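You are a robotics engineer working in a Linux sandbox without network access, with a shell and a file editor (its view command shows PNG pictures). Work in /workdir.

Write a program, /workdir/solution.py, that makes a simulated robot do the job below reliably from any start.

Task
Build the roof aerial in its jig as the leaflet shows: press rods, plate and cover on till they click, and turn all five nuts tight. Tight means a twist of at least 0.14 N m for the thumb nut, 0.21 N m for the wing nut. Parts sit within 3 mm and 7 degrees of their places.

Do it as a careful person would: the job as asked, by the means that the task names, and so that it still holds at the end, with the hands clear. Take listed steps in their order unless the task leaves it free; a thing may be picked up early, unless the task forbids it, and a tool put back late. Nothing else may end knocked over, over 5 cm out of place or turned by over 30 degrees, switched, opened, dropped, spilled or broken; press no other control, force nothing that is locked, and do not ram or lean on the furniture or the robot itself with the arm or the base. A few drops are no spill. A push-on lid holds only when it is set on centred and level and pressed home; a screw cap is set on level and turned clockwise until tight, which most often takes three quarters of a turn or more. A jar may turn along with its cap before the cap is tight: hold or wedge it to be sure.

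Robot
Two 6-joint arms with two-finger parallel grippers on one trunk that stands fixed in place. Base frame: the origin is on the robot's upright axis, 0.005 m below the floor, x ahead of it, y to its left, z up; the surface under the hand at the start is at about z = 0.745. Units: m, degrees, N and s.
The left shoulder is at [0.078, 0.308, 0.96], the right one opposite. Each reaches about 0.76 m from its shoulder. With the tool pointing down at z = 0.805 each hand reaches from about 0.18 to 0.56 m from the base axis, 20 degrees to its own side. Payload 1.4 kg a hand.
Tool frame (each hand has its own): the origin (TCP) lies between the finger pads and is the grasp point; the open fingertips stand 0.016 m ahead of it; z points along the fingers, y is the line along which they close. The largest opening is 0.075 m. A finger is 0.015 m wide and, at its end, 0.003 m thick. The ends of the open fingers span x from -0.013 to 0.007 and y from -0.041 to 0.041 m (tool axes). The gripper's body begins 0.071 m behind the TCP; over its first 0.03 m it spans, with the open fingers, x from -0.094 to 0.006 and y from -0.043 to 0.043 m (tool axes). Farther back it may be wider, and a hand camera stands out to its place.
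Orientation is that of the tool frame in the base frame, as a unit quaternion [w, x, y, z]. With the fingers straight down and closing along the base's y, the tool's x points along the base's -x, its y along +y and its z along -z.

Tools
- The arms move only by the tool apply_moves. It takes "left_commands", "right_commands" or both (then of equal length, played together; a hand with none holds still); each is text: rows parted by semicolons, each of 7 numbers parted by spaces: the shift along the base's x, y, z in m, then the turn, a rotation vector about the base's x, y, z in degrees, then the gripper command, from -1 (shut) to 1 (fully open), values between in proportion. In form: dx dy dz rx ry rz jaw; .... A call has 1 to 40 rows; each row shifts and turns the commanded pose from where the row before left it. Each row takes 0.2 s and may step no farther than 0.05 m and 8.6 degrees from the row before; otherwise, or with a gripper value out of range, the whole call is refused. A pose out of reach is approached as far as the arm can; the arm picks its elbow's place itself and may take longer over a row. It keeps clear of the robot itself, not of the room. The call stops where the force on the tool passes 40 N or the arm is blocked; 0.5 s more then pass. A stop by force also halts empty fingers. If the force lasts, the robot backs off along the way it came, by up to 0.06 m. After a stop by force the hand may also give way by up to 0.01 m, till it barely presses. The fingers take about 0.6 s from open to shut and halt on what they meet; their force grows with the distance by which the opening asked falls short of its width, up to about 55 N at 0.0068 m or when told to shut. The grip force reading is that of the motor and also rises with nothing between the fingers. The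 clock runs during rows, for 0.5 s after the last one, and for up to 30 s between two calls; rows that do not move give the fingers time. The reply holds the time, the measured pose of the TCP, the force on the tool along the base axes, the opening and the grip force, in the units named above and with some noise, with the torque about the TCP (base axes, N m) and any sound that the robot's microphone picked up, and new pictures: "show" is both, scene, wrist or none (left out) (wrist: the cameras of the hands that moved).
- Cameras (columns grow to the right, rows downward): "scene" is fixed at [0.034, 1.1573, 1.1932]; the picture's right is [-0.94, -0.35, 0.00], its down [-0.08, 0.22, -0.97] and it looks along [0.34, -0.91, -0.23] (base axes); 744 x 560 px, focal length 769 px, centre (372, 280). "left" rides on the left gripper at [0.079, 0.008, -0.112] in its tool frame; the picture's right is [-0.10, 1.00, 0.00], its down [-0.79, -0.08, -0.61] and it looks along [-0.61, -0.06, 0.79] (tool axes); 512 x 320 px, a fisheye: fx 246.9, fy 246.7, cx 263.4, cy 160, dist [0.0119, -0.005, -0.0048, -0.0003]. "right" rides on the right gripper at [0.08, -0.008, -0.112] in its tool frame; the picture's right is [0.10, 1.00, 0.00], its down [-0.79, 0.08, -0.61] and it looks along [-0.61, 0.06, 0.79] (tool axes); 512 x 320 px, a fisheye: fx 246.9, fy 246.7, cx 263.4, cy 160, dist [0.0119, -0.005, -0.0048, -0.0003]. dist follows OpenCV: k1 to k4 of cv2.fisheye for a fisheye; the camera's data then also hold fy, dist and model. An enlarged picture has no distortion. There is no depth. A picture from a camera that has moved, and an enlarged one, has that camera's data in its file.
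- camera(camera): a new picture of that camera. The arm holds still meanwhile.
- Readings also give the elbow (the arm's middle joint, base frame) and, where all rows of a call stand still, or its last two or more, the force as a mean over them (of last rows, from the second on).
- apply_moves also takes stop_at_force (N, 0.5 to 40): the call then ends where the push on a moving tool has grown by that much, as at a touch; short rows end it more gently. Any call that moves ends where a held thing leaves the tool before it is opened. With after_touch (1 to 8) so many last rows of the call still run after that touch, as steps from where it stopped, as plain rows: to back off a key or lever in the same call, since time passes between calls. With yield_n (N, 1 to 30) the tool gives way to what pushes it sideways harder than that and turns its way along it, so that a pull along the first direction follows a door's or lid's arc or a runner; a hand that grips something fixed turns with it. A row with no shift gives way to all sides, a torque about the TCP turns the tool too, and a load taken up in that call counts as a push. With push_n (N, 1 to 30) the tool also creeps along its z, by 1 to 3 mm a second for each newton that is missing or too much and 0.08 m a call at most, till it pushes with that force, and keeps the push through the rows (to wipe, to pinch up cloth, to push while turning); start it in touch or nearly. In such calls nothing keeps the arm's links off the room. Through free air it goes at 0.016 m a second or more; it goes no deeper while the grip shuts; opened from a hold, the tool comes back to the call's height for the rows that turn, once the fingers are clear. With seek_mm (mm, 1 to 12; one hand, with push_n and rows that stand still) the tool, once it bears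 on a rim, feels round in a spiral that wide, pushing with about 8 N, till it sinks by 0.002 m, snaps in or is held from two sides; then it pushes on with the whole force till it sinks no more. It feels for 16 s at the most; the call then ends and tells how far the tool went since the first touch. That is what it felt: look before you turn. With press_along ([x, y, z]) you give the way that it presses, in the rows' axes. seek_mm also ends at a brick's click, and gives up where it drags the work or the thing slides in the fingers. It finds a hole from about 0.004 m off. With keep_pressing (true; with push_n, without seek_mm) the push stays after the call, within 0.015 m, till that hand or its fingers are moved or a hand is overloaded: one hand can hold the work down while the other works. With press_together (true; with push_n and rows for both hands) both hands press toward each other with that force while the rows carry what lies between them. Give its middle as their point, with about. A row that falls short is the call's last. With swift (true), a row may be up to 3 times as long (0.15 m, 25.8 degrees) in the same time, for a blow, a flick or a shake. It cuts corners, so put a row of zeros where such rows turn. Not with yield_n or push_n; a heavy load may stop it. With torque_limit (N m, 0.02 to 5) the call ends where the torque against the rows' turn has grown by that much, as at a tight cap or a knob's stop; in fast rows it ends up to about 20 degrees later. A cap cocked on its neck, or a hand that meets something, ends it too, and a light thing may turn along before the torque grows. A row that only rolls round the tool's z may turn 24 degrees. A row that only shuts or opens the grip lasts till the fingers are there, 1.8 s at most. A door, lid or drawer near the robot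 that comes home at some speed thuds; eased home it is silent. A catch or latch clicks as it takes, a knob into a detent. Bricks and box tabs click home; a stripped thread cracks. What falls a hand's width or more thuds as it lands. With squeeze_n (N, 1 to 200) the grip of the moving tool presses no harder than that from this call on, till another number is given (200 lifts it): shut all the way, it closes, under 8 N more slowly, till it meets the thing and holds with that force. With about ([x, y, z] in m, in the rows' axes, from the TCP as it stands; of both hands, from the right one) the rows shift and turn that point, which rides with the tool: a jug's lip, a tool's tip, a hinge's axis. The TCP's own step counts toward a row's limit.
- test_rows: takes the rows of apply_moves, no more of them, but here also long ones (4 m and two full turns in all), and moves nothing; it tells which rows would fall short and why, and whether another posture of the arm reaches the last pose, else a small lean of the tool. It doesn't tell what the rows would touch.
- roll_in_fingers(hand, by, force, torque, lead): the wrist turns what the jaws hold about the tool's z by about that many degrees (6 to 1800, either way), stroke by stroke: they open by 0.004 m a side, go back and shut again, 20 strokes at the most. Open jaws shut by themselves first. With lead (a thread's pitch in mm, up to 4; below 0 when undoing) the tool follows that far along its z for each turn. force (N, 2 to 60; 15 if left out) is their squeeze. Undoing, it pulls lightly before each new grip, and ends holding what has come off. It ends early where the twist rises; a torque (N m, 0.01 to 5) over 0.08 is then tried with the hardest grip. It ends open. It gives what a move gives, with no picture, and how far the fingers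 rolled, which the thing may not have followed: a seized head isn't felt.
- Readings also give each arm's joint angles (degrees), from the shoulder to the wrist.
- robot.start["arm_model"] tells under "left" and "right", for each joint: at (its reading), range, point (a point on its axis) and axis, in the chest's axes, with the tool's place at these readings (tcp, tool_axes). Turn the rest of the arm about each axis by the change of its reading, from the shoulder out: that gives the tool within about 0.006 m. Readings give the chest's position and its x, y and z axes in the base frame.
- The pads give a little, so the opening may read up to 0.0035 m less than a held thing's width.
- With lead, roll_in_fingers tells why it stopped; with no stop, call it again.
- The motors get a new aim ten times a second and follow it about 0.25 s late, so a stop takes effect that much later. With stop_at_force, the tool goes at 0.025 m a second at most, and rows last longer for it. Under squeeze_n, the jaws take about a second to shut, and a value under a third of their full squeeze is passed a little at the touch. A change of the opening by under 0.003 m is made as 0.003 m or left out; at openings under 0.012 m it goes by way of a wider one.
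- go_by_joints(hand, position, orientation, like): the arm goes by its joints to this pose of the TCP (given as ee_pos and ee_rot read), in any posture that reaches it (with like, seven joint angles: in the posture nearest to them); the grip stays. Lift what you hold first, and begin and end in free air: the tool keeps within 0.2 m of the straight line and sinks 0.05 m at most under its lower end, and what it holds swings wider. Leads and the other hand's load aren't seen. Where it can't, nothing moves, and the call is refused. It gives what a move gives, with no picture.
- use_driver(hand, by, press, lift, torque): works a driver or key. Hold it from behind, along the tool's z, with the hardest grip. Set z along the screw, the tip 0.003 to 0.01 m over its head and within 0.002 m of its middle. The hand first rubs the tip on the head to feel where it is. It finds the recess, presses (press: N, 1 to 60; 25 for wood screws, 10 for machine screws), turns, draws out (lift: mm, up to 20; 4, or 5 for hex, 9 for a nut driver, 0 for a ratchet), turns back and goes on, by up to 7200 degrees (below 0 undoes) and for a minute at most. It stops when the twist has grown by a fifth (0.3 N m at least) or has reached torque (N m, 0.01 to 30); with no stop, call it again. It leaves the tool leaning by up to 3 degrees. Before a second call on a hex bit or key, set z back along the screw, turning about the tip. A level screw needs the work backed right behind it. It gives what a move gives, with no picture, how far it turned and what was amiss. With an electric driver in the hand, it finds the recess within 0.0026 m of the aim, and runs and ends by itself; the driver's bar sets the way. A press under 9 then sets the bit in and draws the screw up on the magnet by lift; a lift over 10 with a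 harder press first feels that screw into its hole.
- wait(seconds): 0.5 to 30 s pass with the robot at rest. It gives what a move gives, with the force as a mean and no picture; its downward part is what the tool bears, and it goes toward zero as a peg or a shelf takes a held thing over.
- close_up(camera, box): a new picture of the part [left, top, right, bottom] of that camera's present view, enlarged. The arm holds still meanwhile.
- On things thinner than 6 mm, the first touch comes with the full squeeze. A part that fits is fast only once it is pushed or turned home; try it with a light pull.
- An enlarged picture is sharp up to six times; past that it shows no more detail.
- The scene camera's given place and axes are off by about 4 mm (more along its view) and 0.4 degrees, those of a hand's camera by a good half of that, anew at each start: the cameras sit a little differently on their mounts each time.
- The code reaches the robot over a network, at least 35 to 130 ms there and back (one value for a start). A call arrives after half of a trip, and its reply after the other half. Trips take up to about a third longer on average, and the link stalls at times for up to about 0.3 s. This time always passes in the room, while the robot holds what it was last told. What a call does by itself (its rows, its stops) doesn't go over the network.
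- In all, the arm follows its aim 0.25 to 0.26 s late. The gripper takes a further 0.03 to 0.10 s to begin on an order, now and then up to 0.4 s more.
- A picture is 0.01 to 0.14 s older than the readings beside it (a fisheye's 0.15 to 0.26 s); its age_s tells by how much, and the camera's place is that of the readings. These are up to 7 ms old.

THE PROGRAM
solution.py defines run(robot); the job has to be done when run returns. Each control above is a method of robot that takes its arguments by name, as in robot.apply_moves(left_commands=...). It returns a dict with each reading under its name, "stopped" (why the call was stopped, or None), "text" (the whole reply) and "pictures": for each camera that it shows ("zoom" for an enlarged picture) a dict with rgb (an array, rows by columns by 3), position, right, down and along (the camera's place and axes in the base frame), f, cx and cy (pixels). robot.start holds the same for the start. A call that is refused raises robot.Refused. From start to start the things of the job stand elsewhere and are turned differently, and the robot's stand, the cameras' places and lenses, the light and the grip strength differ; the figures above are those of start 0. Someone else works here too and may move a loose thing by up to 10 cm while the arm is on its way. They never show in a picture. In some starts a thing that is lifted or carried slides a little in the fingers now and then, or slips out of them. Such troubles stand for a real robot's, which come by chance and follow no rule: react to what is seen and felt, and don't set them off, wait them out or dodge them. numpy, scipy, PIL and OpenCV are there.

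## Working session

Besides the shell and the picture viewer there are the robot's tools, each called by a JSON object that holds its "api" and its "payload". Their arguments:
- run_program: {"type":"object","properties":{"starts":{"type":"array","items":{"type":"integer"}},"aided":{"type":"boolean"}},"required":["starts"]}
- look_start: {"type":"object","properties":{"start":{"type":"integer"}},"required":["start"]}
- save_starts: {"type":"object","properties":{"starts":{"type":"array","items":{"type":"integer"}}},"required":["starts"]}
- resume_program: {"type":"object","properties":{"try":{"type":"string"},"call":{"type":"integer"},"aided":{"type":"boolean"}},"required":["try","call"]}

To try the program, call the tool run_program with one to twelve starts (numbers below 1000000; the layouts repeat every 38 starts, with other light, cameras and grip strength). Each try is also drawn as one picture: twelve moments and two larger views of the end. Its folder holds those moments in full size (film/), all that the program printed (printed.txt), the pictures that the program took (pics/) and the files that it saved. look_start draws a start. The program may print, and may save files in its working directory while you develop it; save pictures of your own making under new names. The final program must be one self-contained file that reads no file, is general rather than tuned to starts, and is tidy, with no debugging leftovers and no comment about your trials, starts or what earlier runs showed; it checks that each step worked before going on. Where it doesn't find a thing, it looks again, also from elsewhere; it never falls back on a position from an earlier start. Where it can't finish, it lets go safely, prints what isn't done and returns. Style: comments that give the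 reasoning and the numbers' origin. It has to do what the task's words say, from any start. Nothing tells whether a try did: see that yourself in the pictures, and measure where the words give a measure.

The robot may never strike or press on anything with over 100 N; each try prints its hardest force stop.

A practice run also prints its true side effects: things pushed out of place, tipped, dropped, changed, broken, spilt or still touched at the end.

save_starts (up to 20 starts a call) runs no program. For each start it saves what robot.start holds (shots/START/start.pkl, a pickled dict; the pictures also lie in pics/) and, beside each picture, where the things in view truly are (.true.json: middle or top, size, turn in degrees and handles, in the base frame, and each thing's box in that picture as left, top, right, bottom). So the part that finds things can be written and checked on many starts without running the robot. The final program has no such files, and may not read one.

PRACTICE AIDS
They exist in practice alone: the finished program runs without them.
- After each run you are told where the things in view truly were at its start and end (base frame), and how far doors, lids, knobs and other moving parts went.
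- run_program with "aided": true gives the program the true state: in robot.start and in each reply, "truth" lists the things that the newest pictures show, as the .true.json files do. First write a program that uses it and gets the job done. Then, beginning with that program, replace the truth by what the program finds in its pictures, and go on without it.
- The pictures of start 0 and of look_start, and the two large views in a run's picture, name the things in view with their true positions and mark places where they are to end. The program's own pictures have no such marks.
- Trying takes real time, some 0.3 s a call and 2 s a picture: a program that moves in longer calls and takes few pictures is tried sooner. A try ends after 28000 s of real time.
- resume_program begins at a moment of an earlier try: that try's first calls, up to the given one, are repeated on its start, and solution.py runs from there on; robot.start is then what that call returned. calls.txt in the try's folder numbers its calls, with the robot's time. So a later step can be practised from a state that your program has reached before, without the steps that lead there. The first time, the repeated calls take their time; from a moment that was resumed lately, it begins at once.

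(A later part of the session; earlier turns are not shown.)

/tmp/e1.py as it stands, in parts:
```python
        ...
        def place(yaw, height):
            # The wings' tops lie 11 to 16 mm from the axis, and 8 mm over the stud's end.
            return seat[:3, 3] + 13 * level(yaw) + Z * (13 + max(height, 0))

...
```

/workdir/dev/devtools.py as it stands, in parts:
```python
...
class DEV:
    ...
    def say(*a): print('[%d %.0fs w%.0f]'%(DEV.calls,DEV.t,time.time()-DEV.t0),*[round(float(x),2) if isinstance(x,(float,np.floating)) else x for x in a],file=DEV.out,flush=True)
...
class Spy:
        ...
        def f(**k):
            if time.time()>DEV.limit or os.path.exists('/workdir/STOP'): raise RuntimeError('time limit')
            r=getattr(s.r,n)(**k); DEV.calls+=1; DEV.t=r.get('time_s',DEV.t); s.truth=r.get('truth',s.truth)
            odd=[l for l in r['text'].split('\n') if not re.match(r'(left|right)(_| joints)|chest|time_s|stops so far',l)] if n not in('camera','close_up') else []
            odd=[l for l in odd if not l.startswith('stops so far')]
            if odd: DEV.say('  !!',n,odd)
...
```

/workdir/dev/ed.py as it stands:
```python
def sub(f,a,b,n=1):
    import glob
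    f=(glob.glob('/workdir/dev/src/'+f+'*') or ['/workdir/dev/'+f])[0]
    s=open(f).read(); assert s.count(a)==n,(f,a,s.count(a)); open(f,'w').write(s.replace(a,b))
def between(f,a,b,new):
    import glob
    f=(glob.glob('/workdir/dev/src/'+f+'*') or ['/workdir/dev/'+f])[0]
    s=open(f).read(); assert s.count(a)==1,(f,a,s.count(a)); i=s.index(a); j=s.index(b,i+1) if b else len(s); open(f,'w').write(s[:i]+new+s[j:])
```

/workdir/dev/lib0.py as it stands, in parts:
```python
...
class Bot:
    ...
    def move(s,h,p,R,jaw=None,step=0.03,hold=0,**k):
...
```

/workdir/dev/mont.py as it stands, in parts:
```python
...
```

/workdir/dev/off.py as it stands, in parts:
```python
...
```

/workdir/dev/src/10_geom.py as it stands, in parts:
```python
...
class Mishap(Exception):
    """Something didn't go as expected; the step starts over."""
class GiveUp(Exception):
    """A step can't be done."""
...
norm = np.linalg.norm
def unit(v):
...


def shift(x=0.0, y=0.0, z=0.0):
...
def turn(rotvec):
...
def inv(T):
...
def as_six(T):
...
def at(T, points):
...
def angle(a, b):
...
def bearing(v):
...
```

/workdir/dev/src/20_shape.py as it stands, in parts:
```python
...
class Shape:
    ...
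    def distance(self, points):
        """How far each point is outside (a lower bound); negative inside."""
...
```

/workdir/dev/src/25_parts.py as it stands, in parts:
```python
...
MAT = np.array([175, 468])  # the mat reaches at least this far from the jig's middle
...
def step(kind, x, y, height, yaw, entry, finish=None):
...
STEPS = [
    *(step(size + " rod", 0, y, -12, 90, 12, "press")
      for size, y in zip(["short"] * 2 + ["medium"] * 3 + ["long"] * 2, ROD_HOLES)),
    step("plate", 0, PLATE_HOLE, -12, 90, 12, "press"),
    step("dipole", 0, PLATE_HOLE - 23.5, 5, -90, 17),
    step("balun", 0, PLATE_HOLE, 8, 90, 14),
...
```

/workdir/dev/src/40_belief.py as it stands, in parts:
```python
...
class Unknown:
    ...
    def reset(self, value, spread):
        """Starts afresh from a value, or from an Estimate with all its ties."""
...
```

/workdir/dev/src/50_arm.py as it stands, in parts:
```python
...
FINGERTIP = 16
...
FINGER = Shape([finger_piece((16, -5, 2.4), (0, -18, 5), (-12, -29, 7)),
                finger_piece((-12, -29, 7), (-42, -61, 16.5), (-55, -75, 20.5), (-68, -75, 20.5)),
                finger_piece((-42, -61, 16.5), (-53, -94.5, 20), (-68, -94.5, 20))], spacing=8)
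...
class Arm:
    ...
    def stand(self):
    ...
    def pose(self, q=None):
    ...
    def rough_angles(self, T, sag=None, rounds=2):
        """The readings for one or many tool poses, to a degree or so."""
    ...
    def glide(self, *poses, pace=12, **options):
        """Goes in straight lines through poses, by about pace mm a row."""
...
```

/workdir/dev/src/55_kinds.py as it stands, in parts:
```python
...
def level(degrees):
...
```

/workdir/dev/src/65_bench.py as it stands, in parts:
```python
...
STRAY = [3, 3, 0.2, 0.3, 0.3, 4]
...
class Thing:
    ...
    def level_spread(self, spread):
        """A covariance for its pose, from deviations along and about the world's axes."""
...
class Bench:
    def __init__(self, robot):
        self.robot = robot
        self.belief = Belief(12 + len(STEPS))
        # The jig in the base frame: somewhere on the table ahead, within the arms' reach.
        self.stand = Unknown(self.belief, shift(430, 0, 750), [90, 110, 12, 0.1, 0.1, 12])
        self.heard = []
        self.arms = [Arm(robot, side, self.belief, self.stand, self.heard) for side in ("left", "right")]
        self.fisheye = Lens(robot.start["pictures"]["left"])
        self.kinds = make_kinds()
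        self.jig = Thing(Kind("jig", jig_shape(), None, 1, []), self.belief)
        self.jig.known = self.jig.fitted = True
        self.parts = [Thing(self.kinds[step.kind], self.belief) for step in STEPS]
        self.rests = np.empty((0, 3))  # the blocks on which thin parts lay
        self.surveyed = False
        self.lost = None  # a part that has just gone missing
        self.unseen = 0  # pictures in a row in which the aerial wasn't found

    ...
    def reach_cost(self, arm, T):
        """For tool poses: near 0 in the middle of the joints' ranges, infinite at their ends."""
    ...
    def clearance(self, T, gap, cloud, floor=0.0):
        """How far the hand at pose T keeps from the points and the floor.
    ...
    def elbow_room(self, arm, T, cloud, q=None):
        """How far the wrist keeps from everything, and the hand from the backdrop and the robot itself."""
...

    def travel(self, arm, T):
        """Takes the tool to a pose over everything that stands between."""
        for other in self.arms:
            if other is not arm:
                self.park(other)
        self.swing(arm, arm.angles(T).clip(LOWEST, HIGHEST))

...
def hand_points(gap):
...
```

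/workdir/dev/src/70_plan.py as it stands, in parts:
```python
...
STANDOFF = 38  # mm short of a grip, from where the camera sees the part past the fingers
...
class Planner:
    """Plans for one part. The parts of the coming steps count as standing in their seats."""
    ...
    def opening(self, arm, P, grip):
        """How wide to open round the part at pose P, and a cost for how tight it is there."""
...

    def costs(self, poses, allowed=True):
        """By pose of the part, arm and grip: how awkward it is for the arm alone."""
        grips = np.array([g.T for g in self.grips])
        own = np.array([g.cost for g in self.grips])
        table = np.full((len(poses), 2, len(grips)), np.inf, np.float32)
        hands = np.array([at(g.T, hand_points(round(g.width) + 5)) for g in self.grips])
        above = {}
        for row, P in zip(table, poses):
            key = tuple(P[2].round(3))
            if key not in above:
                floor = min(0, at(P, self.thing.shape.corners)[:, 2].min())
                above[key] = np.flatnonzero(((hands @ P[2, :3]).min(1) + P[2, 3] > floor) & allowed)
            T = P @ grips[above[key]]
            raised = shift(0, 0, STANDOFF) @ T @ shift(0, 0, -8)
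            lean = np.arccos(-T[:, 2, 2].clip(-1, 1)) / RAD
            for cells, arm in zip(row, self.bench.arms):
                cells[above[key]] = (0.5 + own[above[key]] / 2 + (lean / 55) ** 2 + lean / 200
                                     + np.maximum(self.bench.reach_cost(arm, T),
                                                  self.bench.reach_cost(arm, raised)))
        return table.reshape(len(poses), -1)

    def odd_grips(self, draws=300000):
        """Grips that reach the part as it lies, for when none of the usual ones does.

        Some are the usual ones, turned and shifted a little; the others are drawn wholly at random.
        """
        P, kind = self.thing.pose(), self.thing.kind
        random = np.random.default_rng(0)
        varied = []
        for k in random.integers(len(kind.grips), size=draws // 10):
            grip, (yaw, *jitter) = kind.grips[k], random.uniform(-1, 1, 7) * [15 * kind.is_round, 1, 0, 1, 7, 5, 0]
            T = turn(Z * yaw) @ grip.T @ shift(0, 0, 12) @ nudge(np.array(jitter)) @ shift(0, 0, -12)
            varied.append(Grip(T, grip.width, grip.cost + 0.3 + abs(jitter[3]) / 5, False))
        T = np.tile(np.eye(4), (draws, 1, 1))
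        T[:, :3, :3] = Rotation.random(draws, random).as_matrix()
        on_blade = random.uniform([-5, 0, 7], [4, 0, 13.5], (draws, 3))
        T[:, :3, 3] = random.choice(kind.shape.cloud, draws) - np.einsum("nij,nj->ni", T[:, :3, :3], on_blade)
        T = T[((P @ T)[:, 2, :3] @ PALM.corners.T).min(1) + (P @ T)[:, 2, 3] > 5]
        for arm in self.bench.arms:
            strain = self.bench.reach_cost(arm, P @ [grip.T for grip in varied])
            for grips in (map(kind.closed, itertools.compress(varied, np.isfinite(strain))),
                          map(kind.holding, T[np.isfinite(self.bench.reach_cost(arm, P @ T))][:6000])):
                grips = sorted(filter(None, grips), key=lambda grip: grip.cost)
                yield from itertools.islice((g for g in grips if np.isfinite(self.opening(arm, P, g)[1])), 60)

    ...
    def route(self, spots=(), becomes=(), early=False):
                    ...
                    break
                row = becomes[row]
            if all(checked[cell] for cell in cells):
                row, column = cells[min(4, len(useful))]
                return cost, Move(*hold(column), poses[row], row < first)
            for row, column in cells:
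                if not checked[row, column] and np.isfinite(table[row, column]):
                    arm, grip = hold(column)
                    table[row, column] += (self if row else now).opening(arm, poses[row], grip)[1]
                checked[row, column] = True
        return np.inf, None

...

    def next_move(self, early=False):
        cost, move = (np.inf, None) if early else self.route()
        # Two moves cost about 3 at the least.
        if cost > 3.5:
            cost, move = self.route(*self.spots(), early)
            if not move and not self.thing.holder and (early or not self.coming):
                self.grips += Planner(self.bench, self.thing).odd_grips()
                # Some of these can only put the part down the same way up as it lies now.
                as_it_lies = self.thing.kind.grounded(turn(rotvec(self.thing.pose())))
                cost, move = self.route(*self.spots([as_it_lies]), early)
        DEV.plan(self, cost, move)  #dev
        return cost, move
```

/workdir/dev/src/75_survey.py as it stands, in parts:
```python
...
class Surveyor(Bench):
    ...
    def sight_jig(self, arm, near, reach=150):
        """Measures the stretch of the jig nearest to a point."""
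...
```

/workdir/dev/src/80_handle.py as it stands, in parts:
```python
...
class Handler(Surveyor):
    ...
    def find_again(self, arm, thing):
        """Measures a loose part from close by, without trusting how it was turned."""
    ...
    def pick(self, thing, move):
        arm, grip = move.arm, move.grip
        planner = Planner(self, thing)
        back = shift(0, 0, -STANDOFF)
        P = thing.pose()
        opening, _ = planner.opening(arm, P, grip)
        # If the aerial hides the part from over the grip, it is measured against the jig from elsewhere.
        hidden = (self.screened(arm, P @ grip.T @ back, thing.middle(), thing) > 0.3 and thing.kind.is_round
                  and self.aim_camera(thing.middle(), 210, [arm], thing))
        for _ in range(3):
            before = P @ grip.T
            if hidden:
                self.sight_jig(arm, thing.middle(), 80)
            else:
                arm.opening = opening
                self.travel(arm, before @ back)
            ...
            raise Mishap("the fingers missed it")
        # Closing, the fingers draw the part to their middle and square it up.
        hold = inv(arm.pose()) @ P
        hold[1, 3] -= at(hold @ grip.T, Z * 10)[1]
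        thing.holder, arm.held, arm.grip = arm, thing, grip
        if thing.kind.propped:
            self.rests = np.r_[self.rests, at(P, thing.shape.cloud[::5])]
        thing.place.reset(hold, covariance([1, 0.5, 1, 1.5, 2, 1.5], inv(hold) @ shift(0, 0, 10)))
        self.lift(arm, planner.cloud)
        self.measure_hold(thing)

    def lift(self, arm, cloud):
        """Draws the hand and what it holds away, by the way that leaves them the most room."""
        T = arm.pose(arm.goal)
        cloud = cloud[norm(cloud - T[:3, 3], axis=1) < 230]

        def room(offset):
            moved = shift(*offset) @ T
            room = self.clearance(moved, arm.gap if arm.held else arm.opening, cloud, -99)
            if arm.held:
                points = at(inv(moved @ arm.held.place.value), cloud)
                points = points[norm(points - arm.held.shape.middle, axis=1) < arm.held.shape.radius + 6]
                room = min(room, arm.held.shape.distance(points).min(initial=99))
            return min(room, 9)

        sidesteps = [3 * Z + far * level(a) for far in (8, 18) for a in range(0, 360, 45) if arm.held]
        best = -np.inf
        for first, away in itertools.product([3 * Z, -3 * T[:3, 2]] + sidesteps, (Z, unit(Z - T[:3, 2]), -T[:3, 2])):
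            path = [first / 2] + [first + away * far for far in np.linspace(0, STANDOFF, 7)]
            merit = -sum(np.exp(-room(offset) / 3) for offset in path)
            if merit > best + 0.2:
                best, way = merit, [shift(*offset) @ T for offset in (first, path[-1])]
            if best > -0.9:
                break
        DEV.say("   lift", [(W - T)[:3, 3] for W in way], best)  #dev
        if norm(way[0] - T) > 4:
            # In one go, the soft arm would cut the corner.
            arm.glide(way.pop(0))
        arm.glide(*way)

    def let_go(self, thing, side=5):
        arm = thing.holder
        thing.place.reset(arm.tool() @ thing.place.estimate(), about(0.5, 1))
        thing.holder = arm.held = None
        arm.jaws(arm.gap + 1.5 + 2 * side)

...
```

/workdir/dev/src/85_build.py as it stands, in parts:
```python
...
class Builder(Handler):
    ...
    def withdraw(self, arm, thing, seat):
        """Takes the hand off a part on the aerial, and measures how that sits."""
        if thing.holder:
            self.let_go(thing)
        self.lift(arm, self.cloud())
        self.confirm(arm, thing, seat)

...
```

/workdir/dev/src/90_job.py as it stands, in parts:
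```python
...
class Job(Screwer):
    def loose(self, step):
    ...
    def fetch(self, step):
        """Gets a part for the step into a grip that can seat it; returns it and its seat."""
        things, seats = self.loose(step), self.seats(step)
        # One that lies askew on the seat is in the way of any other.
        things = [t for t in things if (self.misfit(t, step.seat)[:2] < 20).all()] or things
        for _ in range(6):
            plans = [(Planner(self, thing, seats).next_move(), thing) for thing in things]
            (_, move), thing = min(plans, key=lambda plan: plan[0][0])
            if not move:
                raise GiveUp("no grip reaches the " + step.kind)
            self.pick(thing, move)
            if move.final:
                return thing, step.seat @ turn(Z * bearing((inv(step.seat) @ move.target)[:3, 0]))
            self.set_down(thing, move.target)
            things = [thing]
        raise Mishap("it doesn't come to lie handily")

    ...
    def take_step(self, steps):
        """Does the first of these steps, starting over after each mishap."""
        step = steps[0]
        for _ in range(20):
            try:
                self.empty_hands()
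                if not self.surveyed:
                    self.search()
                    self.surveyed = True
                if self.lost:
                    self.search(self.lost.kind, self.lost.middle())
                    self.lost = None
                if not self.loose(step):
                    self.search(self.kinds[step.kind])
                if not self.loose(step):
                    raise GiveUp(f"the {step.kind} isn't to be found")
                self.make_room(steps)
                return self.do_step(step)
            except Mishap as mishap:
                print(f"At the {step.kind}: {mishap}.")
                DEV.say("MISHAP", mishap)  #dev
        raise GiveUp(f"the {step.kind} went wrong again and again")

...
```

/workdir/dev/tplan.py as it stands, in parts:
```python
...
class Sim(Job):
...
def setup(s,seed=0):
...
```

```bash
cd /workdir/dev; cat > e.py <<'E'
from ed import *
between('80','    def lift(self','    def let_go','''    def lift(self, arm):
        """Draws the hand and what it holds away from all else."""
        T = arm.pose(arm.goal)
        first, last = self.way_out(T, arm.gap if arm.held else arm.opening, self.cloud(), arm.held)[0]
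        DEV.say("   lift", first, last)  #dev
        if norm(first) > 4:
            # In one go, the soft arm would cut the corner.
            arm.glide(shift(*first) @ T)
        arm.glide(shift(*first) @ T, shift(*last) @ T)

    def push_out(self, thing):
        """Pushes a part that no grip reaches into the open, with the shut fingers."""
        arm, T, way = Planner(self, thing).next_push()
        DEV.say("push", arm.side, as_six(T), way)  #dev
        arm.opening = 0
        self.travel(arm, T @ shift(0, 0, -STANDOFF))
        self.sight_jig(arm, thing.middle(), 80)
        arm.glide(T, pace=7, touching=True)
        arm.glide(shift(*way) @ T, pace=5, touching=True)
        thing.place.reset(shift(*way - 4 * unit(way)) @ thing.pose(), 4 * thing.level_spread(STRAY))
        self.lift(arm)
        self.find_again(arm, thing)

''')
sub('80','self.lift(arm, planner.cloud)','self.lift(arm)')
sub('85','self.lift(arm, self.cloud())','self.lift(arm)')
sub('80','''        opening, _ = planner.opening(arm, P, grip)
''','''        opening, _ = planner.opening(arm, P, grip)
        self.tried += [P @ grip.T] + [move.target @ grip.T] * int(move.final)
''')
sub('65','''        self.surveyed = False
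''','''        self.tried = []  # the tool poses at which the present step has been tried
        self.surveyed = False
''')
sub('90','''        step = steps[0]
        for _ in range(20):''','''        step, self.tried = steps[0], []
        for _ in range(20):''')
sub('65','''    def travel(self, arm, T):''','''    def way_out(self, T, gap, cloud, thing=None):
        """Two shifts that draw the hand at T, with a part, away through the most room; and the least room."""
        cloud = cloud[norm(cloud - T[:3, 3], axis=1) < 260]
        P = thing and thing.pose()

        @functools.cache
        def room(*offset):
            hand = self.clearance(shift(*offset) @ T, gap, cloud, -99)
            if not thing:
                return hand
            points = at(inv(P), cloud - offset)
            points = points[norm(points - thing.shape.middle, axis=1) < thing.shape.radius + 6]
            return thing.shape.distance(points).min(initial=hand)

        # What lies under something else has to come out sideways first.
        sidesteps = [3 * Z + far * level(a) for far in (8, 18, 35, 60) for a in range(0, 360, 45) if thing]
        best = np.inf
        for first, away in itertools.product([3 * Z, -3 * T[:3, 2]] + sidesteps, (Z, unit(Z - T[:3, 2]), -T[:3, 2])):
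            path = [*np.linspace(first, first + away * STANDOFF, 7), *np.linspace(0, first, 3 + int(norm(first) / 12))[1:-1]]
            tightness = 0
            for offset in path:
                tightness += np.exp(-min(room(*offset), 9) / 3)
                if tightness > best - 0.2:
                    break
            else:
                best, way, least = tightness, (first, path[6]), min(room(*offset) for offset in path)
            if best < 0.9:
                break
        return way, least

    def travel(self, arm, T):''')
sub('70','''                    table[row, column] += (self if row else now).opening(arm, poses[row], grip)[1]
''','''                    table[row, column] += self.opening(arm, poses[row], grip)[1] if row else now.pick_cost(arm, grip)
''')
sub('70','''    def costs(self, poses''','''    def pick_cost(self, arm, grip):
        """A cost for how tight it is to grip the part where it lies and to draw it away."""
        P = self.thing.pose()
        cost = self.opening(arm, P, grip)[1]
        # Whatever else is between the fingers would be caged in, and come along.
        points = at(inv(P @ grip.T), self.cloud)
        points = points[abs(points[:, 1]) < grip.width / 2] * [1, 0, 1] + Y
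        if np.isinf(cost) or FINGER.distance(points[points[:, 2] < 8]).min(initial=1) < 0:
            return np.inf
        return cost if self.bench.way_out(P @ grip.T, grip.width, self.cloud, self.thing)[1] > -0.5 else np.inf

    def costs(self, poses''')
sub('70','''np.isfinite(self.opening(arm, P, g)[1])), 60)''','''np.isfinite(self.pick_cost(arm, g))), 60)''')
sub('70','''            for cells, arm in zip(row, self.bench.arms):
                cells[above[key]] = (0.5 + own[above[key]] / 2 + (lean / 55) ** 2 + lean / 200
''','''            # What has gone wrong once is done a little differently the next time.
            stale = sum(0.5 * np.exp(-(((T - W) / [0.7, 0.7, 0.7, 25]) ** 2).sum((1, 2))) for W in self.bench.tried)
            for cells, arm in zip(row, self.bench.arms):
                cells[above[key]] = (0.5 + stale + own[above[key]] / 2 + (lean / 55) ** 2 + lean / 200
''')
sub('70','''    def next_move(self''','''    def pushes(self):
        """Shifts by which the part can slide to more open ground, the best first."""
        thing, merits = self.thing, {}
        own, others, ground = at(thing.pose(), thing.shape.cloud), KDTree(self.cloud), KDTree(self.cloud[:, :2])
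        least = min(others.query(own)[0].min(), 2)
        for a in range(0, 360, 15):
            for far in range(0, 90, 4):
                moved = own + far * level(a)
                if far > 4 and (others.query(moved)[0].min() < least or (abs(moved.mean(0)[:2]) > MAT - 20).any()):
                    break
                room = ground.query(moved[:, :2])[0].clip(0, 30)
                strain = min(abs(norm(moved.mean(0)[:2] - arm.stand()[:2, 3]) - 370) for arm in self.bench.arms)
                merits[a, far] = room.mean() + room.min() - (strain / 45) ** 2 - far / 10
        return [far * level(a) for a, far in sorted(merits, key=merits.get, reverse=True)
                if far % 12 == 0 and merits[a, far] > merits[0, 0] + 2]

    def next_push(self):
        """An arm, a pose of its shut fingers behind the part, and the shift that pushes that into the open."""
        bench, own = self.bench, at(self.thing.pose(), self.thing.shape.cloud)
        cloud = self.cloud[norm(self.cloud - self.thing.middle(), axis=1) < 330]
        low = own[:, 2].min() + min(np.ptp(own[:, 2]) / 3, 4)
        turns = np.array([turn(Z * yaw) @ turn(Y * (180 + pitch)) @ turn(X * roll) @ shift(0, 0, -FINGERTIP)
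                          for yaw in range(0, 360, 15) for pitch in range(-45, 46, 15) for roll in range(-60, 61, 20)])
        turns[:, 2, 3] = low - (turns[:, 2, :3] @ hand_points(0)[hand_points(0)[:, 2] > 0].T).min(1)
        for way in self.pushes():
            middle, ahead = self.thing.middle() * [1, 1, 0], unit(way)
            astern = (own - middle)[abs((own - middle) @ np.cross(Z, ahead)) < 8] @ ahead
            poses = shift(*middle + ahead * (astern.min(initial=0) - 9)) @ turns
            costs = np.array([bench.reach_cost(arm, poses) + bench.reach_cost(arm, shift(*way) @ poses)
                              + bench.reach_cost(arm, poses @ shift(0, 0, -STANDOFF)) + 2 * poses[:, 2, 2]
                              for arm in bench.arms])
            for side, k in sorted(np.argwhere(np.isfinite(costs)), key=lambda cell: costs[tuple(cell)]):
                arm, T = bench.arms[side], poses[k]
                sweep = [shift(*way * t) @ T for t in (1, 0, 0.5, 0.25, 0.75)] + [T @ shift(0, 0, -STANDOFF)]
                if bench.clearance(T, 0, own, -99) > 1 and all(
                        bench.clearance(W, 0, cloud, -1) > 1 and bench.elbow_room(arm, W, cloud) > 0 for W in sweep):
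                    return arm, T, way
        raise GiveUp("no finger reaches the " + self.thing.kind.name)

    def next_move(self''')
sub('90','''                raise GiveUp("no grip reaches the " + step.kind)
''','''                self.push_out(thing)
                raise Mishap("no grip reached it")
''')
E
python e.py
cat > t61.py <<'E'
from tplan import *
from t59 import stable
# random displacement / drop of the part of a step; how often is there no way?
def push_out(b,t):
    arm,T,way=Planner(b,t).next_push(); b.moves.append('PUSH:%s%.0f(%.0f,%.0f)'%(arm.side[0],angle(T[:3,2],-Z),*way[:2])); t.place.value=shift(*way-4*unit(way))@t.pose()
Sim.push_out=push_out
seed=int(sys.argv[1]); rng=np.random.default_rng(seed); DEV.out=open('/tmp/plan_g%d.txt'%seed,'w'); T0=time.time()
while time.time()-T0<float(sys.argv[2]):
    s=int(rng.integers(20)); i=int(rng.choice([0,2,5,7,9,10,11,12,14,15,16,17,18,19])); st=STEPS[i]; b=setup(s)
    for j,u in enumerate(STEPS[:i]): t=b.loose(u)[0]; t.place.value=u.seat; t.fitted=True
    t=b.loose(st)[0]
    for o in b.loose(st)[1:]: o.fitted=True
    while True:
        P=shift(rng.uniform(-70,40),st.seat[1,3]+rng.uniform(-90,90),0)@turn(Z*rng.uniform(0,360))@t.kind.postures[rng.integers(len(t.kind.postures))]
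        if t.shape.distance(at(inv(P),b.cloud(but=t))).min()>1.5: break
    t.place.value=P; t0=time.time(); m=t.middle()
    for _ in range(5):
        try: b.fetch(st); r='ok'; break
        except Mishap as e: r=str(e)
        except GiveUp as e: r='FAIL'; break
    print(s,i,st.kind,m[:2].round(),'%.0f/%.0f'%(bearing(P[:3,0]),angle(P[:3,2],Z)),r,' '.join(b.moves),'%.0fs'%(time.time()-t0),flush=True)
E
(timeout 570 python t61.py 1 450 > /tmp/a.txt 2>&1 &) ; timeout 570 python t61.py 2 480 > /tmp/b.txt 2>&1; sleep 5; cat /tmp/a.txt /tmp/b.txt | cut -c1-150 | grep "PUSH\|FAIL\|!\|rror\|line"; cat /tmp/a.txt /tmp/b.txt | wc -l
```

```text
9 12 cover [-52.  80.] -174/0 FAIL  69s
5 9 balun [-14.  -2.] -89/0 FAIL  60s
16 0 short rod [  7. 353.] 101/90 ok sh:l40/38>!(-95,112) sh:l0/0 4s
15 10 thumb nut [ -5. -90.] -118/0 FAIL PUSH:l40(24,0) 149s
9 18 wing nut [  15. -246.] -61/0 ok wi:r16/16>!(-55,-358) wi:r0/0 32s
16 7 plate [-4. 37.] 68/0 FAIL  43s
11 11 thumb nut [29. 56.] 139/0 FAIL  95s
13 19 wing nut [   0. -206.] 147/88 ok wi:r15/49>!(35,-358) wi:r0/0 38s
1 0 short rod [ 16. 192.] -73/180 ok PUSH:l15(-58,-16) sh:l0/0>(-115,102) sh:r40/50>(-105,149) sh:l10/68>(-65,142) sh:l0/0 120s
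5 14 washer [-39. -68.] -14/0 FAIL  68s
19 18 wing nut [   1. -206.] 161/88 FAIL  101s
22
```

```bash
cd /workdir/dev; cat > t62.py <<'E'
from tplan import *
from collections import Counter
def case(s,i,x,y,yaw,k=0):
    st=STEPS[i]; b=setup(s)
    for j,u in enumerate(STEPS[:i]): t=b.loose(u)[0]; t.place.value=u.seat; t.fitted=True
    t=b.loose(st)[0]; P=turn(Z*yaw)@t.kind.postures[k]; t.place.value=shift(*([x,y,0]-at(P,t.shape.middle)*[1,1,0]))@P
    return b,t,st
CASES=[(19,18,1,-206,161,1),(5,14,-39,-68,-14),(11,11,29,56,139),(16,7,-4,37,68),(15,10,-5,-90,0),(5,9,-14,-2,-89),(9,12,-52,80,-174),(9,16,10,-200,-77)]
if __name__=='__main__':
  for c in CASES[int(sys.argv[1])::2]:
    b,t,st=case(*c); p=Planner(b,t); W=p.pushes(); t0=time.time()
    print(c,t.kind.name,len(W),sorted({int(bearing(w)) for w in W}))
    try: arm,T,way=p.next_push(); print('   ',arm.side,at(T,Z*16),T[:3,2],T[:3,0],way)
    except GiveUp: print('    none')
    print('    %.0fs'%(time.time()-t0),flush=True)
E
(timeout 570 python t62.py 0 > /tmp/a.txt 2>&1 &) ; timeout 570 python t62.py 1 > /tmp/b.txt 2>&1; sleep 25; cat /tmp/a.txt /tmp/b.txt
```

```text
(19, 18, 1, -206, 161, 1) wing nut 98 [-165, -150, -149, -135, -120, -59, -45, -30, -14, 0, 14, 29, 44, 45, 59, 119, 135, 150, 165, 180]
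    none
    73s
(5, 14, -39, -68, -14) washer 6 [-165, -149, -135, -45, -30]
    none
    10s
(16, 7, -4, 37, 68) plate 3 [-90, -75]
    none
    3s
(5, 9, -14, -2, -89) balun 14 [-120, -105, 119, 135, 150, 165]
    none
    15s
(9, 16, 10, -200, -77) saddle 55 [-165, -150, -149, -135, -75, -59, -45, -30, -14, 0, 180]
    left [ -18.5 -183.6    7.2] [ 0.6 -0.1 -0.8] [0.7 0.4 0.5] [10.4 -6.   0. ]
    36s
```

```bash
cd /workdir/dev; cat /tmp/b.txt; cat > t63.py <<'E'
from t62 import *
b,t,st=case(*CASES[0]); cloud=b.cloud(but=t); print(b.stand.value[:3,3],bearing(b.stand.value[:3,0]))
for x in (-19,-7,5,15):
  for yaw,roll in ((90,60),(90,50),(90,40),(270,-60),(270,-50),(270,-40),(60,60),(120,60)):
    T=shift(x,-206,6)@turn(Z*yaw)@turn(Y*180)@turn(X*roll)@shift(0,0,-16)
    print(x,yaw,roll,T[:3,2],[(round(float(b.reach_cost(a,T)),1),round(b.elbow_room(a,T,cloud))) for a in b.arms],b.arms[1].rough_angles(T),round(b.clearance(T,0,cloud,-1),1))
E
python t63.py
```

```text
(5, 14, -39, -68, -14) washer 6 [-165, -149, -135, -45, -30]
    none
    10s
(16, 7, -4, 37, 68) plate 3 [-90, -75]
    none
    3s
(5, 9, -14, -2, -89) balun 14 [-120, -105, 119, 135, 150, 165]
    none
    15s
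(9, 16, 10, -200, -77) saddle 55 [-165, -150, -149, -135, -75, -59, -45, -30, -14, 0, 180]
    left [ -18.5 -183.6    7.2] [ 0.6 -0.1 -0.8] [0.7 0.4 0.5] [10.4 -6.   0. ]
    36s
[476.5   6.1 752. ] 5.443566482523849
-19 90 60 [ 0.9  0.  -0.5] [(inf, 51), (inf, 7)] [ 26.6  47.  144.5 -69.7 -18.2  79.1] 4.9
-19 90 50 [ 0.8  0.  -0.6] [(inf, 49), (0.3, 5)] [ 25.3  38.  140.7 -47.  -15.1  76.9] 5.2
-19 90 40 [ 0.6  0.  -0.8] [(inf, 52), (0.1, 11)] [ 24.   33.2 133.8 -25.5 -11.8  75.6] 5.5
-19 270 -60 [ 0.9 -0.  -0.5] [(inf, 74), (inf, 86)] [  8.7  47.6 148.9 -76.4  -2.8 -91.6] -2.9
-19 270 -50 [ 0.8 -0.  -0.6] [(inf, 86), (inf, 100)] [  8.5  37.2 145.3 -52.5  -2.3 -92. ] -3.5
-19 270 -40 [ 0.6 -0.  -0.8] [(inf, 74), (0.2, 103)] [  8.3  31.5 138.3 -29.8  -1.8 -92.2] -3.5
-19 60 60 [ 0.7 -0.4 -0.5] [(0.1, -39), (0.0, -24)] [ 35.1  47.3 124.6 -33.2 -48.3  49.5] -27.0
-19 120 60 [ 0.8  0.4 -0.5] [(inf, 41), (inf, 85)] [  9.4  46.6 148.9 -72.8  22.4 103.7] 4.9
-7 90 60 [ 0.9  0.  -0.5] [(inf, 48), (0.4, 5)] [ 25.8  47.2 141.9 -67.5 -17.5  79.5] 4.9
-7 90 50 [ 0.8  0.  -0.6] [(inf, 48), (0.2, 5)] [ 24.6  38.8 138.  -45.2 -14.6  77.4] 5.2
-7 90 40 [ 0.6  0.  -0.8] [(inf, 52), (0.1, 12)] [ 23.3  34.5 130.8 -24.  -11.4  76.1] 5.5
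-7 270 -60 [ 0.9 -0.  -0.5] [(inf, 75), (inf, 86)] [  8.6  47.5 146.2 -73.6  -2.7 -91.6] -3.2
-7 270 -50 [ 0.8 -0.  -0.6] [(inf, 81), (0.4, 100)] [  8.4  38.  142.4 -50.3  -2.2 -91.9] -3.6
-7 270 -40 [ 0.6 -0.  -0.8] [(inf, 69), (0.2, 103)] [  8.2  32.8 135.3 -28.1  -1.7 -92.1] -3.4
-7 60 60 [ 0.7 -0.4 -0.5] [(0.1, -39), (0.0, -25)] [ 34.1  48.3 122.  -32.3 -47.7  50.6] -27.1
-7 120 60 [ 0.8  0.4 -0.5] [(inf, 42), (inf, 85)] [  9.2  46.6 146.1 -70.   22.5 103.8] 4.9
5 90 60 [ 0.9  0.  -0.5] [(inf, 46), (0.3, 4)] [ 25.   47.6 139.2 -65.3 -16.8  79.9] 4.9
5 90 50 [ 0.8  0.  -0.6] [(inf, 47), (0.2, 6)] [ 23.9  39.8 135.1 -43.4 -14.   77.9] 0.6
5 90 40 [ 0.6  0.  -0.8] [(inf, 51), (0.1, 12)] [ 22.7  35.9 127.9 -22.5 -11.   76.6] -3.2
5 270 -60 [ 0.9 -0.  -0.5] [(inf, 76), (inf, 84)] [  8.4  47.6 143.4 -70.9  -2.6 -91.5] -3.5
5 270 -50 [ 0.8 -0.  -0.6] [(inf, 77), (0.3, 100)] [  8.3  38.8 139.5 -48.2  -2.2 -91.8] -3.7
5 270 -40 [ 0.6 -0.  -0.8] [(inf, 66), (0.1, 103)] [  8.1  34.2 132.2 -26.4  -1.7 -92. ] -3.5
5 60 60 [ 0.7 -0.4 -0.5] [(0.1, -40), (0.0, -26)] [ 33.3  49.4 119.3 -31.3 -47.1  51.5] -27.1
5 120 60 [ 0.8  0.4 -0.5] [(inf, 43), (inf, 82)] [  9.1  46.7 143.4 -67.3  22.6 103.9] 0.8
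15 90 60 [ 0.9  0.  -0.5] [(inf, 45), (0.2, 5)] [ 24.4  47.9 137.  -63.5 -16.3  80.3] -2.0
15 90 50 [ 0.8  0.  -0.6] [(inf, 47), (0.1, 6)] [ 23.4  40.6 132.8 -41.9 -13.6  78.3] -5.5
15 90 40 [ 0.6  0.  -0.8] [(inf, 46), (0.0, 13)] [ 22.3  37.  125.3 -21.2 -10.7  77. ] -8.3
15 270 -60 [ 0.9 -0.  -0.5] [(inf, 77), (0.4, 75)] [  8.3  47.8 141.1 -68.8  -2.5 -91.4] -3.4
15 270 -50 [ 0.8 -0.  -0.6] [(inf, 73), (0.2, 100)] [  8.2  39.5 137.  -46.5  -2.1 -91.8] -5.3
15 270 -40 [ 0.6 -0.  -0.8] [(inf, 63), (0.1, 103)] [  8.   35.3 129.6 -24.9  -1.6 -91.9] -8.3
15 60 60 [ 0.7 -0.4 -0.5] [(0.1, -40), (0.0, -26)] [ 32.6  50.3 116.9 -30.5 -46.7  52.3] -27.2
15 120 60 [ 0.8  0.4 -0.5] [(inf, 44), (0.5, 73)] [  8.9  46.9 141.  -65.2  22.7 104. ] -5.4
```

```bash
cd /workdir/dev; cat /tmp/a.txt; cat > t63.py <<'E'
from t62 import *
def why(self):
        C=Counter()
        bench, own = self.bench, at(self.thing.pose(), self.thing.shape.cloud)
        cloud = self.cloud[norm(self.cloud - self.thing.middle(), axis=1) < 330]
        low = own[:, 2].min() + min(np.ptp(own[:, 2]) / 3, 4)
        turns = np.array([turn(Z * yaw) @ turn(Y * (180 + pitch)) @ turn(X * roll) @ shift(0, 0, -FINGERTIP)
                          for yaw in range(0, 360, 15) for pitch in range(-45, 46, 15) for roll in range(-60, 61, 20)])
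        turns[:, 2, 3] = low - (turns[:, 2, :3] @ hand_points(0)[hand_points(0)[:, 2] > 0].T).min(1)
        for way in [w for w in self.pushes() if norm(w)<25][:6]:
            middle, ahead = self.thing.middle() * [1, 1, 0], unit(way)
            astern = (own - middle)[abs((own - middle) @ np.cross(Z, ahead)) < 8] @ ahead
            poses = shift(*middle + ahead * (astern.min(initial=0) - 9)) @ turns
            costs = np.array([bench.reach_cost(arm, poses) + bench.reach_cost(arm, shift(*way) @ poses) for arm in bench.arms])
            for side, k in np.argwhere(np.isfinite(costs)):
                arm, T = bench.arms[side], poses[k]; B=T @ shift(0, 0, -STANDOFF)
                C[next((n for n,f in (('own',lambda:bench.clearance(T, 0, own, -99) > 1),('start',lambda:bench.clearance(T,0,cloud,-1)>1),('end',lambda:bench.clearance(shift(*way)@T,0,cloud,-1)>1),('elbow',lambda:bench.elbow_room(arm,T,cloud)>0),('backreach',lambda:np.isfinite(bench.reach_cost(arm,B))),('backelbow',lambda:bench.elbow_room(arm,B,cloud)>0),('back',lambda:bench.clearance(B,0,cloud,-1)>1)) if not f()),'ok')]+=1
        return C
for c in CASES[:5]:
    b,t,st=case(*c); print(c,t.kind.name,dict(why(Planner(b,t))),flush=True)
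E
python t63.py
```

```text
(19, 18, 1, -206, 161, 1) wing nut 98 [-165, -150, -149, -135, -120, -59, -45, -30, -14, 0, 14, 29, 44, 45, 59, 119, 135, 150, 165, 180]
    none
    73s
(11, 11, 29, 56, 139) thumb nut 28 [-45, -30, -14, 0, 14, 29, 44, 45, 59, 75, 90, 105, 119, 135, 165]
    none
    24s
(15, 10, -5, -90, 0) thumb nut 48 [-165, -149, -135, -120, -105, -45, -30, -14, 0, 14, 29, 119, 135, 150, 165, 180]
    left [-24.5 -84.8   6.8] [ 0.7  0.  -0.7] [0.2 0.9 0.3] [23.2 -6.2  0. ]
    18s
(19, 18, 1, -206, 161, 1) wing nut {'own': 915, 'start': 1920, 'end': 77}
(5, 14, -39, -68, -14) washer {'start': 3554, 'own': 583}
(11, 11, 29, 56, 139) thumb nut {'start': 2930, 'own': 1513}
(16, 7, -4, 37, 68) plate {'own': 913, 'start': 650}
(15, 10, -5, -90, 0) thumb nut {'own': 2532, 'start': 770}
```

```bash
cd /workdir/dev; cat > e.py <<'E'
from ed import *
between('70','    def pick_cost','    def costs(self','''    def pick_cost(self, arm, grip):
        """A cost for how tight it is to grip the part where it lies, infinite if it couldn't be drawn away."""
        P = self.thing.pose()
        cost = self.opening(arm, P, grip)[1]
        free = np.isfinite(cost) and self.bench.way_out(P @ grip.T, grip.width, self.cloud, self.thing, -0.5)
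        return cost if free else np.inf

''')
between('65','    def way_out','    def travel','''    def way_out(self, T, gap, cloud, thing=None, least=-np.inf):
        """Two shifts that draw the hand at T, with a part, away through the most room; none if that's too little."""
        cloud = cloud[norm(cloud - T[:3, 3], axis=1) < 280]
        P = thing and thing.pose()
        near = thing and cloud[norm(cloud - thing.middle(), axis=1) < thing.shape.radius + 130]

        @functools.cache
        def room(*offset):
            own = np.inf
            if thing:
                points = at(inv(P), near - offset)
                points = points[norm(points - thing.shape.middle, axis=1) < thing.shape.radius + 6]
                own = thing.shape.distance(points).min(initial=own)
            return own if own < least else min(own, self.clearance(shift(*offset) @ T, gap, cloud, -99), 9)

        def cages(offset):
            points = at(inv(T), near - offset)
            points = points[(abs(points + Z * 30) < [95, gap / 2, 38]).all(1)]
            return FINGER.distance(points * [1, 0, 1] + Y).min(initial=1) < 0

        # What lies under something else has to come out sideways first.
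        sidesteps = [3 * Z + far * level(a) for far in (8, 18, 35, 55, 80) for a in range(0, 360, 45) if thing]
        best, way = np.inf, None
        for first, away in itertools.product([3 * Z, -3 * T[:3, 2]] + sidesteps, (Z, unit(Z - T[:3, 2]), -T[:3, 2])):
            last, tightness = first + away * STANDOFF, 0
            for offset in [*np.linspace(0, first, 3 + int(norm(first) / 10))[1:-1], *np.linspace(first, last, 7)]:
                tightness += np.exp(-room(*offset) / 3) if room(*offset) > least else np.inf
                if tightness >= best - 0.2:
                    break
            else:
                # Whatever else is still between the fingers would come along.
                if not (thing and cages(last)):
                    best, way = tightness, (first, last)
            if best < 0.9 or way and np.isfinite(least):
                break
        return way

''')
sub('80','''        first, last = self.way_out(T, arm.gap if arm.held else arm.opening, self.cloud(), arm.held)[0]
''','''        way = self.way_out(T, arm.gap if arm.held else arm.opening, self.cloud(), arm.held)
        if not way:
            self.let_go(arm.held, 3)
            self.lift(arm)
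            raise Mishap("held like this, it can't be drawn out")
        first, last = way
''')
sub('70','''                              + bench.reach_cost(arm, poses @ shift(0, 0, -STANDOFF)) + 2 * poses[:, 2, 2]
                              for arm in bench.arms])''','''                              for arm in bench.arms]) + 2 * poses[:, 2, 2]''')
sub('70','''(1, 0, 0.5, 0.25, 0.75)] + [T @ shift(0, 0, -STANDOFF)]
                if bench.clearance(T, 0, own, -99) > 1 and all(
                        bench.clearance(W, 0, cloud, -1) > 1 and bench.elbow_room(arm, W, cloud) > 0 for W in sweep):''','''(0, 1, 0.5, 0.25, 0.75)] + [T @ shift(0, 0, -15)]
                if (all(bench.clearance(W, 0, points, -1) > 1 for points in (cloud[::15], cloud) for W in sweep)
                        and bench.clearance(T, 0, own, -99) > 1 and bench.elbow_room(arm, T, cloud) > 0):''')
sub('80','''        self.travel(arm, T @ shift(0, 0, -STANDOFF))
        self.sight_jig(arm, thing.middle(), 80)
        arm.glide(T, pace=7, touching=True)''','''        self.travel(arm, T @ shift(0, 0, -15))
        self.sight_jig(arm, thing.middle(), 80)
        arm.glide(T, pace=7, touching=True)''')
E
python e.py
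(timeout 570 python t61.py 1 450 > /tmp/a.txt 2>&1 &) ; timeout 570 python tplan.py 18 8 6 0 4 > /tmp/b.txt 2>&1; sleep 5; cat /tmp/a.txt | cut -c1-150; grep START /tmp/b.txt
```

```text
9 12 cover [-52.  80.] -174/0 FAIL  54s
5 2 medium rod [-66. 209.] -15/180 ok me:l0/0>(25,422) me:l40/50>(19,453) me:l10/68>(25,432) me:l0/0 17s
7 0 short rod [  1. 343.] 33/180 ok sh:l0/0>(55,412) sh:l40/50>(95,279) sh:l20/58>(115,122) sh:l0/0 13s
5 9 balun [-14.  -2.] -89/0 FAIL  50s
16 0 short rod [  7. 353.] 101/90 ok sh:l40/38>!(-95,112) sh:l0/0 3s
9 7 plate [-53.  -7.] -38/0 ok pl:l10/10 0s
15 10 thumb nut [ -5. -90.] -118/0 FAIL PUSH:l40(24,0) 109s
9 18 wing nut [  15. -246.] -61/0 ok wi:r16/16>!(-55,-358) wi:r0/0 27s
6 0 short rod [ -0. 258.] -99/0 ok sh:l15/15>(-5,422) sh:l10/10 2s
10 15 wing nut [-23. -76.] -132/0 FAIL  63s
16 7 plate [-43. -48.] 26/0 ok pl:r0/0 0s
6 18 wing nut [ -37. -204.] -121/88 ok wi:r38/25>(-135,-318) wi:r10/10 2s
9 7 plate [-48. -43.] 113/0 ok pl:l20/20 0s
11 16 saddle [  17. -181.] -145/0 ok sa:r16/16 0s
6 9 balun [ 6. -4.] 28/0 FAIL  35s
18 2 medium rod [-60. 137.] -178/90 ok me:l10/68>(-145,12) me:l10/10 2s
5 16 saddle [ -38. -180.] -171/0 ok sa:r15/15>(35,-368) sa:r0/0 26s
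18 5 long rod [33. 84.] 106/90 ok lo:l30/30>(-98,1) lo:l10/68>(-45,22) lo:l20/20 8s
16 17 strap [ -44. -167.] 140/0 ok st:r25/25>(-95,-428) st:r0/0 3s
2 19 wing nut [  -2. -219.] -172/118 ok PUSH:l61(24,0) wi:r12/12>!(-108,-436) wi:r28/2>(-110,-436) wi:r28/35>(-35,-428) wi:r0/0 87s
START 18 [521.  14.] 139s moves 31  []
START 8 [ 521. -102.] 74s moves 29  []
START 6 [529. -79.] 129s moves 33  []
START 0 [ 486. -135.] 108s moves 30  []
START 4 [ 364. -112.] 67s moves 29  []
```

```bash
cd /workdir/dev; R=../runs/044_start2; awk '{n=substr($1,2)+0} n>=595 && n<=625' $R/out.txt | grep "blob\|aim" | sed 's/  */ /g' | cut -c1-120;  awk '{n=substr($1,2)+0} n>=308 && n<=336' $R/out.txt | grep "blob\|aim\|fit" | sed 's/  */ /g' | cut -c1-120; python mont.py 4 0.62 $(ls $R/f060[0-9]*dipole* | head -4) $(ls $R/f03[12]*reflector* | tail -4)
```

```text
[596 1047s w2120] aim right [-53.4 -2.5 8. ] -0.12 [ 35.3 38.2 72.3 64. -4.2 -42.1] 0.0
[600 1048s w2124] blob 247 [-80. 12.] 58 None [('dipole', 0.36, 275, 83, 0)]
[600 1048s w2124] aim right [-53.4 -2.5 8. ] -0.13 [ 34. 43.2 72.1 59.1 -4. -40.7] 0.0
[603 1050s w2126] aim right [ -15. -110. 62.] -0.07 [ 21.8 24.7 81.6 62.5 -4.4 -28.3] 0.0
[606 1052s w2129] aim right [ 22. -40. 8.] 0.3 [19. 41.9 67.6 65.6 20.1 62.6] 0.0
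[610 1055s w2133] blob 251 [-110. 10.] 78 None [('dipole', 0.39, 424, 86, 0)]
[611 1055s w2135] blob 252 [-120. 5.] 78 None [('dipole', 0.4, 438, 86, 0)]
[611 1055s w2135] aim left [22. 60. 8.] 0.39 [-21. 44.8 65.2 60.8 -30.4 -67.4] 0.0
[617 1064s w2142] blob 254 [-106. -18.] 85 None [('dipole', 0.47, 407, 90, 0)]
[618 1064s w2143] blob 255 [-98. -15.] 85 None [('dipole', 0.47, 403, 92, 0)]
[618 1064s w2144] aim right [-130. -110. 62.] -0.14 [ 26. 14.8 94.1 69.2 -0.7 -33.1] 0.0
[624 1072s w2150] blob 257 [-85. 11.] 86 None [('dipole', 0.54, 417, 90, 0)]
[625 1072s w2152] blob 258 [-104. 1.] 86 None [('dipole', 0.55, 431, 90, 0)]
[309 466s w682] aim right [ -30.3 -121.1 8. ] -0.16 [ 18.5 35.7 76.6 65.5 -0.3 -25.6] 0.0
[311 469s w690] fit 121 r jig sc 0.77 len 341 d [ 0.2 -0.1 -0.2] [ 0. -0. -0.] sur 0.41
[313 469s w692] blob 122 [ -12. -264.] 73 None [('reflector', 0.25, 612, 64, 0)]
[314 469s w694] blob 123 [ -47. -220.] 73 None [('reflector', 0.32, 527, 70, 0)]
[314 469s w694] aim right [ -30.3 -121.1 8. ] -0.18 [ 17.8 40.7 76.9 60.2 -0.3 -24.9] 0.0
[316 472s w699] fit 124 r jig sc 0.74 len 265 d [ 0. 0.1 -0.2] [ 0. 0. -0.] sur 0.56
[318 472s w844] blob 125 [ -43. -223.] 71 None [('reflector', 0.69, 692, 98, 0), ('saddle', 0.59, 278), ('strap', 0.55, 
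[320 505s w988] fit 126 r reflector sc 0.61 len 323 d [-4.2 3.5 4. ] [ 0.4 -0.1 1.9] sur None
[320 505s w988] blob 126 [ -37. -191.] 0 None []
[320 505s w988] aim right [ -37.1 -191.5 8. ] -0.18 [ 8.7 37.2 74.7 70.5 1.3 -15.9] 0.0
[322 510s w992] fit 127 r jig sc 0.69 len 375 d [-0.1 -0.2 0.1] [ 0. 0. -0.] sur 0.59
[324 510s w993] blob 128 [ -16. -209.] 67 None [('reflector', 0.43, 507, 75, 0)]
[325 510s w995] blob 129 [ -47. -209.] 67 None [('reflector', 0.44, 347, 56, 0)]
[326 510s w996] blob 130 [ 132. -220.] 76 None [('reflector', 0.33, 481, 40, 7)]
[327 510s w998] blob 131 [ 110. -170.] 70 None [('reflector', 0.31, 296, 61, 0)]
[327 510s w998] aim right [ -37.1 -191.5 8. ] -0.1 [ 10.4 22.9 104.9 40.1 -1.9 -17.2] 0.0
[333 519s w1027] fit 132 r jig sc 0.61 len 301 d [ 0.2 -0.4 -0.1] [-0. 0. 0.] sur 0.78
[335 519s w1136] blob 133 [ -30. -220.] 71 None [('reflector', 0.68, 690, 97, 0), ('saddle', 0.54, 258), ('wing nut', 0.
```

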